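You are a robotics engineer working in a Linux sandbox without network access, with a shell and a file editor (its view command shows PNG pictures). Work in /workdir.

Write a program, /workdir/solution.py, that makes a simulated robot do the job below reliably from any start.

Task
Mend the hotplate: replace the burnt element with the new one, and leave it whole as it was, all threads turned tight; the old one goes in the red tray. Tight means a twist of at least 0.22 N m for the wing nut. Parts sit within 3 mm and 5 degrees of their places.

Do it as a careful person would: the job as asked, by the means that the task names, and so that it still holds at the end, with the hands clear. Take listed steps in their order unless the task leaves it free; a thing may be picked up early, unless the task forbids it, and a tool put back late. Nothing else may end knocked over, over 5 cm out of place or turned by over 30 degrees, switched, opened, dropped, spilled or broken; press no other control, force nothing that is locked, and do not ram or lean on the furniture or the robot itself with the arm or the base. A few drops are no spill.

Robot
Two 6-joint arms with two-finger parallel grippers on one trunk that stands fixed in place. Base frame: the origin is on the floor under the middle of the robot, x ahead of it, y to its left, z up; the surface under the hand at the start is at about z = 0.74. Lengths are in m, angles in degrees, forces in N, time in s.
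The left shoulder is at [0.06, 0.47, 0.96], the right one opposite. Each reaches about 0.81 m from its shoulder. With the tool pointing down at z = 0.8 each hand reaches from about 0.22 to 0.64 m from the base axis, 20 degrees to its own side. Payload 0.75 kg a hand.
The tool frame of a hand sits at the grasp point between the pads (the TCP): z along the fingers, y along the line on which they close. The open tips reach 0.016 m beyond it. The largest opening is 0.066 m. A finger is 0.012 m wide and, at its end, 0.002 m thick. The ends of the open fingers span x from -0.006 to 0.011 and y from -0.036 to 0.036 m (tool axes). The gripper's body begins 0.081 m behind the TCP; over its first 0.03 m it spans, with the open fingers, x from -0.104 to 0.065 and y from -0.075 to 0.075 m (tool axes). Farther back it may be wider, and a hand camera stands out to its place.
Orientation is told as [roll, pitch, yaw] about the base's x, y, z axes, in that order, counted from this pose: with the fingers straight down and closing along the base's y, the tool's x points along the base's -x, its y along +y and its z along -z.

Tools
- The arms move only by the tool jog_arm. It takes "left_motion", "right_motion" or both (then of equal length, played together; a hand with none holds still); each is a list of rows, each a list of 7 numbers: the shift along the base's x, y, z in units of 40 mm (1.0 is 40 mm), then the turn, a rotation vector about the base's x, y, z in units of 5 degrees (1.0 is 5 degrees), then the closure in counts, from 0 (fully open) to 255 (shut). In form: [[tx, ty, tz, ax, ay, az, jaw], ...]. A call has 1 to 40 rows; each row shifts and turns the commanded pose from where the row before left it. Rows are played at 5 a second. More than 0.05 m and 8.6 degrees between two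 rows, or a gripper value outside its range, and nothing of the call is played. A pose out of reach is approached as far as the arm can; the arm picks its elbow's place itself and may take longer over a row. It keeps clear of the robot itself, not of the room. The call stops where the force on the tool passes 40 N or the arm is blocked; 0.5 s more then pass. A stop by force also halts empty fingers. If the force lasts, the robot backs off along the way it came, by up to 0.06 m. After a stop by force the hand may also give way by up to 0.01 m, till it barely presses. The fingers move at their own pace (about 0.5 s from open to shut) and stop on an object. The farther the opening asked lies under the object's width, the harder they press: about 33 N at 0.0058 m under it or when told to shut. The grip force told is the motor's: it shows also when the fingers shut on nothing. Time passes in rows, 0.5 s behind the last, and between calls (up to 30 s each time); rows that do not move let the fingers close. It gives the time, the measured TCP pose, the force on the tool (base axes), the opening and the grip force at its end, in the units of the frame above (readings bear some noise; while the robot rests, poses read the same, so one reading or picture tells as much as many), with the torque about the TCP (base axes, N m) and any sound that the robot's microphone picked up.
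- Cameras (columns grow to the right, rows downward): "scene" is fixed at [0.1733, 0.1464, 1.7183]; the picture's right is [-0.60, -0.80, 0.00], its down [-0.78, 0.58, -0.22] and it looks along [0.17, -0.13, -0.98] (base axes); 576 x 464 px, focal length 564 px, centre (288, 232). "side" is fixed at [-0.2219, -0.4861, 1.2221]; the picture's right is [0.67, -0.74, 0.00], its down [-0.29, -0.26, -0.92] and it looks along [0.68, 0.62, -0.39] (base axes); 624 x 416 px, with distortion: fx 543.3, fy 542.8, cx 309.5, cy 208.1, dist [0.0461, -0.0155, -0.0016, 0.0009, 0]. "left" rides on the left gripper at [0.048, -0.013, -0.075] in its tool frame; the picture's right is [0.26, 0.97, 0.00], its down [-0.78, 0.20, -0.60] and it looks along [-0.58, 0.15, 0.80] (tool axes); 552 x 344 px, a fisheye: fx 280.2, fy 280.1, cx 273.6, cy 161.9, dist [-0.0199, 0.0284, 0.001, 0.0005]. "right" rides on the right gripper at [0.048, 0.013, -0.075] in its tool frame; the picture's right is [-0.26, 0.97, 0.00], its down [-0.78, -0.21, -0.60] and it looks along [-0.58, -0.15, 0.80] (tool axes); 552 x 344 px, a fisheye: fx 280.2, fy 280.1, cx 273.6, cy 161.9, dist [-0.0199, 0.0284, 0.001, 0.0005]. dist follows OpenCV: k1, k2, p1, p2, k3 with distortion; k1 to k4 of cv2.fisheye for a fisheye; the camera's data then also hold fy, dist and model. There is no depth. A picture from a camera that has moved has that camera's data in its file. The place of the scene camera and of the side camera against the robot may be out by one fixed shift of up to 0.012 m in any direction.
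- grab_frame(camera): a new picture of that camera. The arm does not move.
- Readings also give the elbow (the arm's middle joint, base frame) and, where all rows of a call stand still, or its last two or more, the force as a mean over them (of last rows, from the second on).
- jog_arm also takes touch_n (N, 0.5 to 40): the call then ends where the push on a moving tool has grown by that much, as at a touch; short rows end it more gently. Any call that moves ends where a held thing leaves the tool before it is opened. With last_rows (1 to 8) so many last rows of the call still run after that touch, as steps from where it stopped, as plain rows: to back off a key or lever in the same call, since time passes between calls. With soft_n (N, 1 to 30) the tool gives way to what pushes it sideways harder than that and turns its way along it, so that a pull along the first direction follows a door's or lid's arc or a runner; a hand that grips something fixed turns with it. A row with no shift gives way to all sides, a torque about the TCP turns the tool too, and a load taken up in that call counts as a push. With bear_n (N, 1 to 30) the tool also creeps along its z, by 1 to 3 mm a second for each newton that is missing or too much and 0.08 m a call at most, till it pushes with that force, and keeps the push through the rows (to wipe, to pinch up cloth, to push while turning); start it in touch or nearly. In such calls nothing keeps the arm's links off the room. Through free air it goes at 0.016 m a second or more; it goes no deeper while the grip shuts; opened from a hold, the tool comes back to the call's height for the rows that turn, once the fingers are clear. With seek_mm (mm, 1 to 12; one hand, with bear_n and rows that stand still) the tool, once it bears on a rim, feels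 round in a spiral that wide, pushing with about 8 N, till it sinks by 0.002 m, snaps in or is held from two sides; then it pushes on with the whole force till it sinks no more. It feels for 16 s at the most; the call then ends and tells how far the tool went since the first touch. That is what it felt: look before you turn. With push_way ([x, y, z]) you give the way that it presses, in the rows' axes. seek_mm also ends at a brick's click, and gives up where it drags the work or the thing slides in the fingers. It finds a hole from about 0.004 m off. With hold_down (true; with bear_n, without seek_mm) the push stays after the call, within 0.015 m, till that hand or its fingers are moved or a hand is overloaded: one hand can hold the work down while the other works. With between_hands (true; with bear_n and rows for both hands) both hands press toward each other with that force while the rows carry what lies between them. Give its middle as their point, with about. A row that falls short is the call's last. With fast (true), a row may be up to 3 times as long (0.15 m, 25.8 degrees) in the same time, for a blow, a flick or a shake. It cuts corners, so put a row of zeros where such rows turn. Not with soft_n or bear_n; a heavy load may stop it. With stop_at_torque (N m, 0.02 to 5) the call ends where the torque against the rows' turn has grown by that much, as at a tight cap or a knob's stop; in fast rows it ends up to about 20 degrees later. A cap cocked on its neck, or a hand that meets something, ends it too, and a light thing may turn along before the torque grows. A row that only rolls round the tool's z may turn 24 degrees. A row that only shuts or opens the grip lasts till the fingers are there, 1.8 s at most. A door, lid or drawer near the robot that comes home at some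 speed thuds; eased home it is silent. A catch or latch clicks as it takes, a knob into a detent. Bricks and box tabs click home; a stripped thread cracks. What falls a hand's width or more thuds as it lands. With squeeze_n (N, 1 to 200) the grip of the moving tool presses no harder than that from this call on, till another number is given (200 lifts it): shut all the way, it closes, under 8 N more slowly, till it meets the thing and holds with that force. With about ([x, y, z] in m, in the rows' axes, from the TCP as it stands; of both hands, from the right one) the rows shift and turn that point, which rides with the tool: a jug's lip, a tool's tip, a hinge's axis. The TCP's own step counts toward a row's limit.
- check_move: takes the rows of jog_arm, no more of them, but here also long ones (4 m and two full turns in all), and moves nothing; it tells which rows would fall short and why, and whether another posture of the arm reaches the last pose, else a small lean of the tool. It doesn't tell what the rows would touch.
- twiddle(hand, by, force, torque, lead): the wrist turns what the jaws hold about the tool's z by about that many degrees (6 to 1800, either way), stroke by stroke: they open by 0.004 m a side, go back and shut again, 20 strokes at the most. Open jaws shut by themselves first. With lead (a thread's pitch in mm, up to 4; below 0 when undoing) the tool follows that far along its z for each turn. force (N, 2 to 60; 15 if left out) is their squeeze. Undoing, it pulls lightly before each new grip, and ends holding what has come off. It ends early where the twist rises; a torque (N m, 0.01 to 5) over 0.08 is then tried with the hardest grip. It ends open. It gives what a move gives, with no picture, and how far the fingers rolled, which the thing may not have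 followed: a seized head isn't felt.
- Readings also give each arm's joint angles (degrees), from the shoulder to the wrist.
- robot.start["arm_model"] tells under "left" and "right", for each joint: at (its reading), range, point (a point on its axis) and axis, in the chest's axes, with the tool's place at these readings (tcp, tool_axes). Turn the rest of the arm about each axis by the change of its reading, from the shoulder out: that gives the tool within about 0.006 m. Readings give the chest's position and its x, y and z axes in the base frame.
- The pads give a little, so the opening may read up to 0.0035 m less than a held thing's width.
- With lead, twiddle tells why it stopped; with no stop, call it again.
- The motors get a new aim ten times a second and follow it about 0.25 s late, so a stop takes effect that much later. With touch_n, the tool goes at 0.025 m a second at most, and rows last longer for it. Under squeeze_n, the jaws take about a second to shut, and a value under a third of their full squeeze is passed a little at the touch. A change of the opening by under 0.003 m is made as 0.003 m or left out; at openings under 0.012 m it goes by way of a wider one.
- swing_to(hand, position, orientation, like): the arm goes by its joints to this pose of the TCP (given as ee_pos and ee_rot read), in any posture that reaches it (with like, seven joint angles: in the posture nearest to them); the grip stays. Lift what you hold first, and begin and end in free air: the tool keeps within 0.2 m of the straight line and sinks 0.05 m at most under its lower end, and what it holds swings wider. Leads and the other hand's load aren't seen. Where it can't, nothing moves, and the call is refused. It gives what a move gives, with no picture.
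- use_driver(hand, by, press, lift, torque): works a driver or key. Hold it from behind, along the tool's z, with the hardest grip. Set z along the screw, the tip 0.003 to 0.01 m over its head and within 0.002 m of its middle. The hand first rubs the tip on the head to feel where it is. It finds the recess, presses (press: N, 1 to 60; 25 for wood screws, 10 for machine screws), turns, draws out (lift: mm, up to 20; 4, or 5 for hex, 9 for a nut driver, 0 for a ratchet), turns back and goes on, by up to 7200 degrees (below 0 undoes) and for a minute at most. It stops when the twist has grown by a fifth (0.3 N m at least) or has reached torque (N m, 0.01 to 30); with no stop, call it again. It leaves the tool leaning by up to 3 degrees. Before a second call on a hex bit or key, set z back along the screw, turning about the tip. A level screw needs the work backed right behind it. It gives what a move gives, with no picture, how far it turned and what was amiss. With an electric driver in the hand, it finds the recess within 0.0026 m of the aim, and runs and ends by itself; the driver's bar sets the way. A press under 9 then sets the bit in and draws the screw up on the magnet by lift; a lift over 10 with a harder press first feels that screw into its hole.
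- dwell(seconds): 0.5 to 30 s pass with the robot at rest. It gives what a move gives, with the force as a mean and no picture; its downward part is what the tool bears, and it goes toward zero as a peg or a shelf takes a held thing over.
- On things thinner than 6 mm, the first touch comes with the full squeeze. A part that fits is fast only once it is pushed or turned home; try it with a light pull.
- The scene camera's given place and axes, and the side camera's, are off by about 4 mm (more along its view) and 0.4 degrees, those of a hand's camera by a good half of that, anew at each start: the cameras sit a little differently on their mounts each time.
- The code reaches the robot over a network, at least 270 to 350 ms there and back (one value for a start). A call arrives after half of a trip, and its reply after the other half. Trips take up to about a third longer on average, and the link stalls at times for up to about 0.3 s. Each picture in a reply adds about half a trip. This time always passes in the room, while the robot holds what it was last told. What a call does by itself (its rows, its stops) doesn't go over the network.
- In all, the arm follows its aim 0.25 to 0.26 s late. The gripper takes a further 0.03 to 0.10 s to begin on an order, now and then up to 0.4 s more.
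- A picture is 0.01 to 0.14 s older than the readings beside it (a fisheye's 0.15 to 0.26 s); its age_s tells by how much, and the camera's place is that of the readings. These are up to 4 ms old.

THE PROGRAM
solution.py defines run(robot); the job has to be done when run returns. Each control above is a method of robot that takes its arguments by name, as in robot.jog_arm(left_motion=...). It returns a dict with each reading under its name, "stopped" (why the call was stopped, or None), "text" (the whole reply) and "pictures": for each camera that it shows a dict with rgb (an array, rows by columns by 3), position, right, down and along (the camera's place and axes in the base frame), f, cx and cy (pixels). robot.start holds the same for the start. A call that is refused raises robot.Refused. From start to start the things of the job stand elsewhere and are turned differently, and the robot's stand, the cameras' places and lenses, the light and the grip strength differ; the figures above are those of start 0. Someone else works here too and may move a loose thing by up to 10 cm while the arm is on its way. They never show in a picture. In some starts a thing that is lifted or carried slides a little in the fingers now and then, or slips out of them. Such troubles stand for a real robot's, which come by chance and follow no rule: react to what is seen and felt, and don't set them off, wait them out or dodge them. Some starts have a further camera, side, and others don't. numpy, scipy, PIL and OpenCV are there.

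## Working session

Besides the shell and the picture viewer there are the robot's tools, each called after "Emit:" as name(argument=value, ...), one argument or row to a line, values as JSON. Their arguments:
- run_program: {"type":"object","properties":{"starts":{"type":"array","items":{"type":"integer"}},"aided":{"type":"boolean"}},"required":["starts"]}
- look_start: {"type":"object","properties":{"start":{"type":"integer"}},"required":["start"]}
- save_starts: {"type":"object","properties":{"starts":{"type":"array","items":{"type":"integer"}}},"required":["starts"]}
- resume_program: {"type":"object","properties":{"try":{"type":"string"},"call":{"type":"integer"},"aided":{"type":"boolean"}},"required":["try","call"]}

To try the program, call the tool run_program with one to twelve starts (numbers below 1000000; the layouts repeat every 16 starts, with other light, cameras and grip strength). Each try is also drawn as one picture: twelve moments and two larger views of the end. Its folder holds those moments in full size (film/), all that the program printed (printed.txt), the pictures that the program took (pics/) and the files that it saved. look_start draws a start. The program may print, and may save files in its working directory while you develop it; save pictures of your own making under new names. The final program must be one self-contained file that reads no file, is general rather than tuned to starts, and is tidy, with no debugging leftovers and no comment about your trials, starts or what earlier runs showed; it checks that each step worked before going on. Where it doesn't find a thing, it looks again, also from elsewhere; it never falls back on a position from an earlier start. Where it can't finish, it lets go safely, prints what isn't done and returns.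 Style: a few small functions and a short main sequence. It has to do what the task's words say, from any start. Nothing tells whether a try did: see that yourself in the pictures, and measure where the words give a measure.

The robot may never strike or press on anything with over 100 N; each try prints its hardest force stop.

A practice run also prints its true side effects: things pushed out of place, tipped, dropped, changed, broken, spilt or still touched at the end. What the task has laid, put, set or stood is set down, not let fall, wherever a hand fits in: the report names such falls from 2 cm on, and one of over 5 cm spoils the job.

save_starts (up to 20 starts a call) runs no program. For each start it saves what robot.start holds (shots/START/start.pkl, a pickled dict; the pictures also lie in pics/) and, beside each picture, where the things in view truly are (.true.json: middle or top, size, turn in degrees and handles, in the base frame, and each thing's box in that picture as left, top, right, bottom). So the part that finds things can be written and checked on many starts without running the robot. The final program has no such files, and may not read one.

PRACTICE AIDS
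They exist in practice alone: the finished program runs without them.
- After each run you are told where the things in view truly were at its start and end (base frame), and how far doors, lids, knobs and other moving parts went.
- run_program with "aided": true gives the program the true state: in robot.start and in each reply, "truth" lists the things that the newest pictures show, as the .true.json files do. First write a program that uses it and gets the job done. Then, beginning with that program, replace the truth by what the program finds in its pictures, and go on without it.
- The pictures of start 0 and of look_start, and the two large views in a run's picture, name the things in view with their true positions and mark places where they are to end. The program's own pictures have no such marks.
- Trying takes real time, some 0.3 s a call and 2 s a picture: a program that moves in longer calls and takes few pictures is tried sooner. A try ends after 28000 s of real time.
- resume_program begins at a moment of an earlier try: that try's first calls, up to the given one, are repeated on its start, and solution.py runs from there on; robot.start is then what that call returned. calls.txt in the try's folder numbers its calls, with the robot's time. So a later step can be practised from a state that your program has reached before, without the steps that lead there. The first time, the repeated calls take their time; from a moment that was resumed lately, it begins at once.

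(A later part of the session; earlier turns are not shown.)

```bash
cd /workdir && ls -la . src dev && wc -l src/*.py
```

```text
.:
total 120
drwxr-xr-x 11 agent agent  4096 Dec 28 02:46 .
drwxr-xr-x 22 root  root   4096 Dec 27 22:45 ..
drwxr-xr-x  2 agent agent  4096 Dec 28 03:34 dev
drwxr-xr-x  2 agent agent  4096 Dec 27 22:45 pics
drwxr-xr-x 38 agent agent  4096 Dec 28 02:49 runs
drwxr-xr-x 18 agent agent  4096 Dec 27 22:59 shots
-rw-r--r--  1 agent agent 72309 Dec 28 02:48 solution.py
drwxr-xr-x  2 agent agent  4096 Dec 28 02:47 src
drwxr-xr-x  2 agent agent  4096 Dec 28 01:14 src_old1
drwxr-xr-x  2 agent agent  4096 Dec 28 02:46 src_old2
drwxr-xr-x  3 agent agent  4096 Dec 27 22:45 start0
drwxr-xr-x  2 agent agent  4096 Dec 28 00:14 tmp

dev:
total 128
drwxr-xr-x  2 agent agent 4096 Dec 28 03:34 .
drwxr-xr-x 11 agent agent 4096 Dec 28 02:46 ..
-rw-r--r--  1 agent agent  350 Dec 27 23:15 build.py
-rw-r--r--  1 agent agent 3250 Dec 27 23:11 calib.py
-rw-r--r--  1 agent agent  734 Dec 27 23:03 crop.py
-rw-r--r--  1 agent agent 1054 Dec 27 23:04 grid.py
-rw-r--r--  1 agent agent 1363 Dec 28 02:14 joints.py
-rw-r--r--  1 agent agent 1328 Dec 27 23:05 lib.py
-rw-r--r--  1 agent agent 2440 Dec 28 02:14 log.py
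-rw-r--r--  1 agent agent 2428 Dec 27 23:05 models.py
-rw-r--r--  1 agent agent  604 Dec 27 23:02 mont.py
-rw-r--r--  1 agent agent 1597 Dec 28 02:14 plans.py
-rw-r--r--  1 agent agent 1155 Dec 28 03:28 replay.py
-rw-r--r--  1 agent agent  376 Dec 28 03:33 sub.py
-rw-r--r--  1 agent agent  979 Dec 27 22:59 summ.py
-rw-r--r--  1 agent agent 4082 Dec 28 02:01 trace.py
-rwxr-xr-x  1 agent agent  235 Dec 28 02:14 v.sh
-rw-r--r--  1 agent agent 1231 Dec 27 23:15 x1.py
-rw-r--r--  1 agent agent 2751 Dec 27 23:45 x2.py
-rw-r--r--  1 agent agent 1382 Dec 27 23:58 x3.py
-rw-r--r--  1 agent agent 4800 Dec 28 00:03 x4.py
-rw-r--r--  1 agent agent 1031 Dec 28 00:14 x5.py
-rw-r--r--  1 agent agent 1420 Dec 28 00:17 x6.py
-rw-r--r--  1 agent agent 3444 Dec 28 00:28 x7.py
-rw-r--r--  1 agent agent 1654 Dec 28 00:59 x8.py
-rw-r--r--  1 agent agent  871 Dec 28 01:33 x9.py
-rw-r--r--  1 agent agent  749 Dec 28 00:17 xh.py
-rw-r--r--  1 agent agent 1706 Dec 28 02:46 y1.py
-rw-r--r--  1 agent agent  410 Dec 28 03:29 y2.py
-rw-r--r--  1 agent agent 1206 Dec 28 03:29 y3.py
-rw-r--r--  1 agent agent 1107 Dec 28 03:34 y4.py

src:
total 100
drwxr-xr-x  2 agent agent  4096 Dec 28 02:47 .
drwxr-xr-x 11 agent agent  4096 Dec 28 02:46 ..
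-rw-r--r--  1 agent agent  2035 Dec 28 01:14 a_geom.py
-rw-r--r--  1 agent agent  3985 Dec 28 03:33 b_shape.py
-rw-r--r--  1 agent agent  9389 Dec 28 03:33 c_view.py
-rw-r--r--  1 agent agent  2861 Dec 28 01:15 c_wsearch.py
-rw-r--r--  1 agent agent  8679 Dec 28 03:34 d_parts.py
-rw-r--r--  1 agent agent 16573 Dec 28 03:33 e_hand.py
-rw-r--r--  1 agent agent 12655 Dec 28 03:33 f_bench.py
-rw-r--r--  1 agent agent 12537 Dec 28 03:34 g_move.py
-rw-r--r--  1 agent agent  3085 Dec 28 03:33 h_job.py
   79 src/a_geom.py
   77 src/b_shape.py
  184 src/c_view.py
   46 src/c_wsearch.py
  155 src/d_parts.py
  321 src/e_hand.py
  225 src/f_bench.py
  266 src/g_move.py
   91 src/h_job.py
 1444 total
```

```bash
cd /workdir && cat src/a_geom.py src/b_shape.py src/c_view.py
```

```text
"""Mends the hotplate: nuts and cover off, burnt element into the tray, new one in, cover and nuts on again."""
from collections import namedtuple

import cv2
import numpy as np
from scipy.optimize import linprog
from scipy.spatial import ConvexHull
from scipy.spatial.transform import Rotation

MM = 0.001


# ---------------------------------------------------------------- poses (4 x 4 matrices; metres and degrees)

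def pose(xyz=(0, 0, 0), turn=(0, 0, 0)):
    """The pose at xyz, turned by a rotation vector."""
    matrix = np.eye(4)
    matrix[:3, :3] = cv2.Rodrigues(np.radians(np.array(turn, float)))[0]
    matrix[:3, 3] = xyz
    return matrix


def at(x=0.0, y=0.0, z=0.0, yaw=0.0):
    return pose((x, y, z), (0, 0, yaw))


def inv(matrix):
    return np.linalg.inv(matrix)


def carry(matrix, points):
    return np.asarray(points) @ matrix[:3, :3].T + matrix[:3, 3]


def carry_each(matrices, points):
    return points @ matrices[:, :3, :3].transpose(0, 2, 1) + matrices[:, None, :3, 3]


def turn_of(matrix):
    return Rotation.from_matrix(matrix[:3, :3]).as_rotvec(degrees=True)


def yaw_of(matrix):
    return np.degrees(np.arctan2(matrix[..., 1, 0], matrix[..., 0, 0]))


def tilt_of(matrix):
    return np.degrees(np.arccos(np.clip(matrix[..., 2, 2], -1, 1)))


def wrap(angle, period=360):
    return (angle + period / 2) % period - period / 2


def unit(vectors):
    return vectors / np.maximum(np.linalg.norm(vectors, axis=-1, keepdims=True), 1e-12)


def gap(goal, now):
    """Shift and turn, along the base's axes, from one pose to another."""
    return np.concatenate([goal[:3, 3] - now[:3, 3], turn_of(goal @ inv(now))])


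def near(one, other, distance, angle):
    twist = gap(one, other)
    return np.linalg.norm(twist[:3]) < distance and np.linalg.norm(twist[3:]) < angle


def nudged(place, twist):
    result = pose(turn=twist[3:]) @ place
    result[:3, 3] = place[:3, 3] + twist[:3]
    return result


def raised(place, height):
    return at(z=height) @ place


DOWN = pose(turn=(0, 180, 0))


# ---------------------------------------------------------------- shapes: painted convex pieces, sized in mm

PAINT = dict(board=(115, 115, 112), steel=(122, 123, 121), teal=(68, 97, 108), label=(185, 170, 75),
             knob=(55, 44, 42), brass=(135, 105, 35), white=(195, 195, 182), scorched=(88, 70, 62),
             soot=(28, 25, 25), copper=(150, 85, 42), finger=(30, 30, 29), red=(150, 45, 40),
             hole=(75, 75, 72), wood=(150, 115, 72), mirror=(0, 0, 0))


class Shape:
    """Convex pieces, each given as (paint, corners), with sample points along their edges."""

    def __init__(self, pieces, spacing=2.0):
        self.pieces = [np.asarray(corners, float) * MM for _, corners in pieces]
        self.paint = np.array([PAINT[paint] for paint, _ in pieces], float)
        planes, samples = [], []
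        for number, corners in enumerate(self.pieces):
            hull = ConvexHull(corners)
            planes.append(hull.equations[np.unique(hull.equations.round(6), axis=0, return_index=True)[1]])
            for face, k in zip(*np.nonzero(hull.neighbors > np.arange(len(hull.neighbors))[:, None])):
                normals = hull.equations[[face, hull.neighbors[face, k]], :3]
                if normals[0] @ normals[1] < 0.9999:
                    a, b = hull.points[np.delete(hull.simplices[face], k)]
                    count = max(1, round(np.linalg.norm(b - a) / MM / spacing))
                    samples += [(*(a + (b - a) * (i + 0.5) / count), *unit(b - a), *normals.ravel(), number)
                                for i in range(count)]
        self.planes = np.vstack(planes).astype(np.float32)
        self.first = np.cumsum([0] + [len(p) for p in planes[:-1]])
        samples = np.array(samples)
        self.points, self.ways, self.piece = samples[:, :3], samples[:, 3:6], samples[:, 12].astype(int)
        self.normals = samples[:, 6:12].reshape(-1, 2, 3)
        self.middle = np.vstack(self.pieces).mean(axis=0)
        self.sketch = self.spread_out(80)

    def spread_out(self, count):
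        """So many of the samples, as far apart as can be."""
        chosen, apart = [], np.linalg.norm(self.points - self.middle, axis=1)
        for _ in range(count):
            chosen.append(self.points[apart.argmax()])
            apart = np.minimum(apart, np.linalg.norm(self.points - chosen[-1], axis=1))
        return np.array(chosen)

    def rim(self, eye):
        """Which samples lie on the outline of their piece, seen from eye."""
        facing = np.einsum('ijk,ik->ij', self.normals, eye - self.points) > 0
        return np.nonzero(facing[:, 0] != facing[:, 1])[0]

    def hit(self, eye, rays):
        """How far each ray goes till it meets a piece, and that piece's paint."""
        slope = rays.astype(np.float32) @ self.planes[:, :3].T
        slope[np.abs(slope) < 1e-9] = 1e-9
        reach = -(self.planes[:, :3] @ eye + self.planes[:, 3]).astype(np.float32) / slope
        enter = np.maximum.reduceat(np.where(slope < 0, reach, 0), self.first, axis=1)
        leave = np.minimum.reduceat(np.where(slope > 0, reach, np.inf), self.first, axis=1)
        enter[enter >= leave] = np.inf
        return enter.min(axis=1), self.paint[enter.argmin(axis=1)]


def box(xs, ys, zs):
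    return [(x, y, z) for x in xs for y in ys for z in zs]


def lathe(profile, x=0.0, y=0.0, sides=24):
    """Corners of a round piece from its (radius, height) profile."""
    angles = np.arange(sides) * 2 * np.pi / sides
    return [(x + r * np.cos(a), y + r * np.sin(a), z) for r, z in profile for a in angles]


def tube(path, radius):
    """Pieces of a round tube along a level path."""
    path = np.asarray(path, float)
    sideways = unit(np.cross((0, 0, 1), np.gradient(path, axis=0)))
    angles = np.arange(10) * np.pi / 5
    rings = [p + radius * (np.outer(np.cos(angles), s) + np.outer(np.sin(angles), (0, 0, 1)))
             for p, s in zip(path, sideways)]
    return [np.vstack(pair) for pair in zip(rings, rings[1:])]


# ---------------------------------------------------------------- pictures

class View:
    """One picture with its lens; points and rays are in the camera's own frame."""

    def __init__(self, picture):
        self.rgb = np.asarray(picture['rgb'], np.float32)
        self.told = np.eye(4)
        self.told[:3] = np.column_stack([picture[k] for k in ('right', 'down', 'along', 'position')])
        self.told = pose(self.told[:3, 3], turn_of(self.told))
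        self.focal = np.array([picture['f'], picture.get('fy', picture['f'])])
        self.centre = np.array([picture['cx'], picture['cy']])
        self.dist = np.array(picture.get('dist', np.zeros(5)), float)
        self.fisheye = picture.get('model') == 'fisheye'
        self.rgb *= self.balance()

    def balance(self):
        """Gains that give the grey surfaces the board's colour."""
        pixels = self.rgb[::4, ::4].reshape(-1, 3)
        pixels = pixels[(pixels.min(axis=1) > 55) & (pixels.max(axis=1) < 190)]
        grey = np.ones(3)
        for spread in (0.22, 0.12, 0.06):
            shares = pixels / grey
            near = pixels[np.abs(shares / shares.mean(axis=1, keepdims=True) - 1).max(axis=1) < spread]
            if len(near) < 100:
                break
            grey = np.median(near, axis=0)
        return (PAINT['board'] / grey if grey[0] > 1 else grey).astype(np.float32)

    def bend(self, angles):
        """Distance from the picture's centre, in focal lengths, of rays at these angles off the axis."""
        if self.fisheye:
            return angles * np.polyval([*self.dist[::-1], 1], angles ** 2)
        flat = np.tan(np.minimum(angles, 1.0))
        return flat * np.polyval([*self.dist[[4, 1, 0]], 1], flat ** 2)

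    def project(self, points):
        angles = np.arctan2(np.linalg.norm(points[..., :2], axis=-1), points[..., 2])
        return self.centre + self.focal * unit(points[..., :2]) * self.bend(angles)[..., None]

    def rays(self, pixels):
        flat = (pixels - self.centre) / self.focal
        table = np.linspace(0, 1.5 if self.fisheye else 1.0, 400)
        angles = np.interp(np.linalg.norm(flat, axis=-1), self.bend(table), table)[..., None]
        return np.concatenate([unit(flat) * np.sin(angles), np.cos(angles)], axis=-1)

    def inside(self, pixels, margin=3):
        within = ((pixels > margin) & (pixels < np.array(self.rgb.shape[1::-1]) - 1 - margin)).all(axis=-1)
        return within & (np.linalg.norm((pixels - self.centre) / self.focal, axis=-1) < 1.05)

    def sample(self, pixels):
        return cv2.remap(self.rgb, pixels.astype(np.float32), None, cv2.INTER_LINEAR,
                         borderMode=cv2.BORDER_REPLICATE)


def first_hit(scene, rays):
    """Distance and paint of what each ray meets in a scene, a list of (shape, pose in the camera's frame)."""
    depth, paint = np.full(len(rays), np.inf), np.tile(np.array(PAINT['board'], float), (len(rays), 1))
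    for shape, place in scene:
        reach, colour = shape.hit(inv(place)[:3, 3], rays @ place[:3, :3])
        nearer = reach < depth
        depth[nearer], paint[nearer] = reach[nearer], colour[nearer]
    return depth, paint


class Outline:
    """The visible outline of some shapes: points, the way out in the picture, and the change of colour there."""

    def __init__(self, view, shapes, others=(), most=700):
        points, ways, outs, paints = [], [], [], []
        for shape, place in shapes:
            rim = shape.rim(inv(place)[:3, 3])
            points.append(carry(place, shape.points[rim]))
            ways.append(shape.ways[rim] @ place[:3, :3].T)
            outs.append(shape.normals[rim].sum(axis=1) @ place[:3, :3].T)
            paints.append(shape.paint[shape.piece[rim]])
        points, ways, outs, paints = map(np.vstack, (points, ways, outs, paints))
        keep = np.nonzero(view.inside(view.project(points)))[0]
        keep = keep[np.linspace(0, len(keep) - 1, min(len(keep), 2 * most)).astype(int)]
        points, ways, outs, paints = points[keep], ways[keep], outs[keep], paints[keep]
        pixels, far = view.project(points), np.linalg.norm(points, axis=1)
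        across = unit(view.project(points + 1e-4 * ways) - pixels)[:, ::-1] * (1, -1)
        across *= np.sign(np.sum(across * (view.project(points + 1e-4 * outs) - pixels), axis=1))[:, None]
        scene = [*shapes, *others]
        near_in, paint_in = first_hit(scene, view.rays(pixels - 0.8 * across))
        near_out, paint_out = first_hit(scene, view.rays(pixels + 1.5 * across))
        same = (paint_out == paints).all(axis=1)
        seen = (paint_in == paints).all(axis=1) & (np.abs(near_in - far) < 0.008 + 0.02 * far)
        seen &= near_out > far + np.where(same, 0.008, -0.003 - 0.01 * far)
        seen &= ~same | (paints == PAINT['steel']).all(axis=1)
        seen &= paints.any(axis=1)
        paint_out[~paint_out.any(axis=1)] = PAINT['steel']
        self.points, self.across, step = points[seen], across[seen], (paints - paint_out)[seen]
        self.plain = np.abs(step).max(axis=1, initial=0) < 15
        step[self.plain] = 30
        tint = step - 0.75 * step.mean(axis=1, keepdims=True)
        self.tint = tint / np.sum(tint * step, axis=1, keepdims=True)

    def edges(self, view, pixels, reach):
        """Offsets across the outline, and how strongly the expected change of colour shows at each."""
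        offsets = np.arange(-reach - 1.5, reach + 1.6, 0.5)
        colours = view.sample(pixels[:, None] + offsets[:, None] * self.across[:, None])
        signal = np.einsum('ijk,ik->ij', colours, self.tint)
        drop = (signal[:, :-4] + signal[:, 1:-3] - signal[:, 3:-1] - signal[:, 4:]) / 2
        drop[self.plain] = np.abs(drop[self.plain])
        return offsets[2:-2], drop

    def match(self, view, pixels, reach):
        """Offset of the best edge within reach of each point, and a weight for it."""
        offsets, drop = self.edges(view, pixels, reach)
        peak = (drop[:, 1:-1] >= drop[:, :-2]) & (drop[:, 1:-1] > drop[:, 2:])
        merit = peak * np.tanh(2 * drop[:, 1:-1]) * np.exp(-(offsets[1:-1] / (reach + 1)) ** 2)
        best, rows = merit.argmax(axis=1) + 1, np.arange(len(drop))
        before, top, after = (drop[rows, best + k] for k in (-1, 0, 1))
        fine = np.clip(0.25 * (after - before) / np.maximum(2 * top - before - after, 1e-6), -0.25, 0.25)
        weight = np.clip((top - 0.08) / 0.2, 0, 1) * peak[rows, best - 1]
        return offsets[best] + fine, weight * np.where(self.plain, 0.4, 1)


class Fit:
    """Moves shapes as one body till their outline lies on the picture's edges.

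    Each column of spread is one way in which they may be off, in the frame pivot: three lengths, three angles.
    motion is the result in the camera's frame, share the part of the outline found, count its number of points.
    """

    def __init__(self, view, shapes, others, pivot, spread, reaches=(10, 6, 3, 2), begin=None):
        self.view, self.pivot = view, pivot
        self.spread = np.diag(spread) if np.ndim(spread) == 1 else spread
        self.amount = np.zeros(self.spread.shape[1]) if begin is None else begin
        self.sureness, self.share, self.count = np.eye(len(self.amount)), 0.0, 0
        for reach in reaches:
            outline = Outline(view, [(shape, self.motion @ place) for shape, place in shapes], others)
            self.share, self.count = 0.0, len(outline.points)
            if self.count < 8:
                break
            points = carry(inv(self.motion), outline.points)
            for _ in range(3):
                self.improve(outline, points, reach)

    @property
    def motion(self):
        return self.moved(self.spread @ self.amount)

    @property
    def merit(self):
        return self.share * self.count / (self.count + 30)

    def moved(self, twist):
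        return self.pivot @ pose(twist[:3], twist[3:]) @ inv(self.pivot)

    def improve(self, outline, points, reach):
        twist, nudges = self.spread @ self.amount, np.array([1e-6] * 3 + [1e-3] * 3)
        pixels = self.view.project(carry(self.moved(twist), points))
        miss, weight = outline.match(self.view, pixels, reach)
        shifts = [self.view.project(carry(self.moved(twist + nudge), points)) - pixels for nudge in np.diag(nudges)]
        slope = np.sum(np.array(shifts) * outline.across, axis=2).T / nudges @ self.spread
        step = np.zeros(len(self.amount))
        for scale in (0.6, 0.4, 0.25):
            trust = weight / (1 + ((miss - slope @ step) / (scale * reach)) ** 2) ** 2 / (0.5 + 0.25 * reach) ** 2
            self.sureness = slope.T @ (trust[:, None] * slope) + np.eye(len(step))
            step = np.linalg.solve(self.sureness, slope.T @ (trust * miss) - self.amount)
        self.amount = self.amount + step
        counted = np.where(outline.plain, 0.2, 1)
        self.share = np.sum(counted * (weight > 0.15) * (np.abs(miss - slope @ step) < 1.0)) / counted.sum()


NARROW, WIDE = (8, 4, 2, 2), (28, 20, 12, 6, 3, 2)


def best_fit(fits, good=0.7, best=None):
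    """The best of some fits; it goes no further than the first good one."""
    for fit in fits:
        if not best or fit.merit > best.merit + 0.03:
            best = fit
        if best.share > good and best.count > 40:
            break
    return best


def seen_by(camera, things):
    return [(thing.shape, camera @ thing.place) for thing in things]
```

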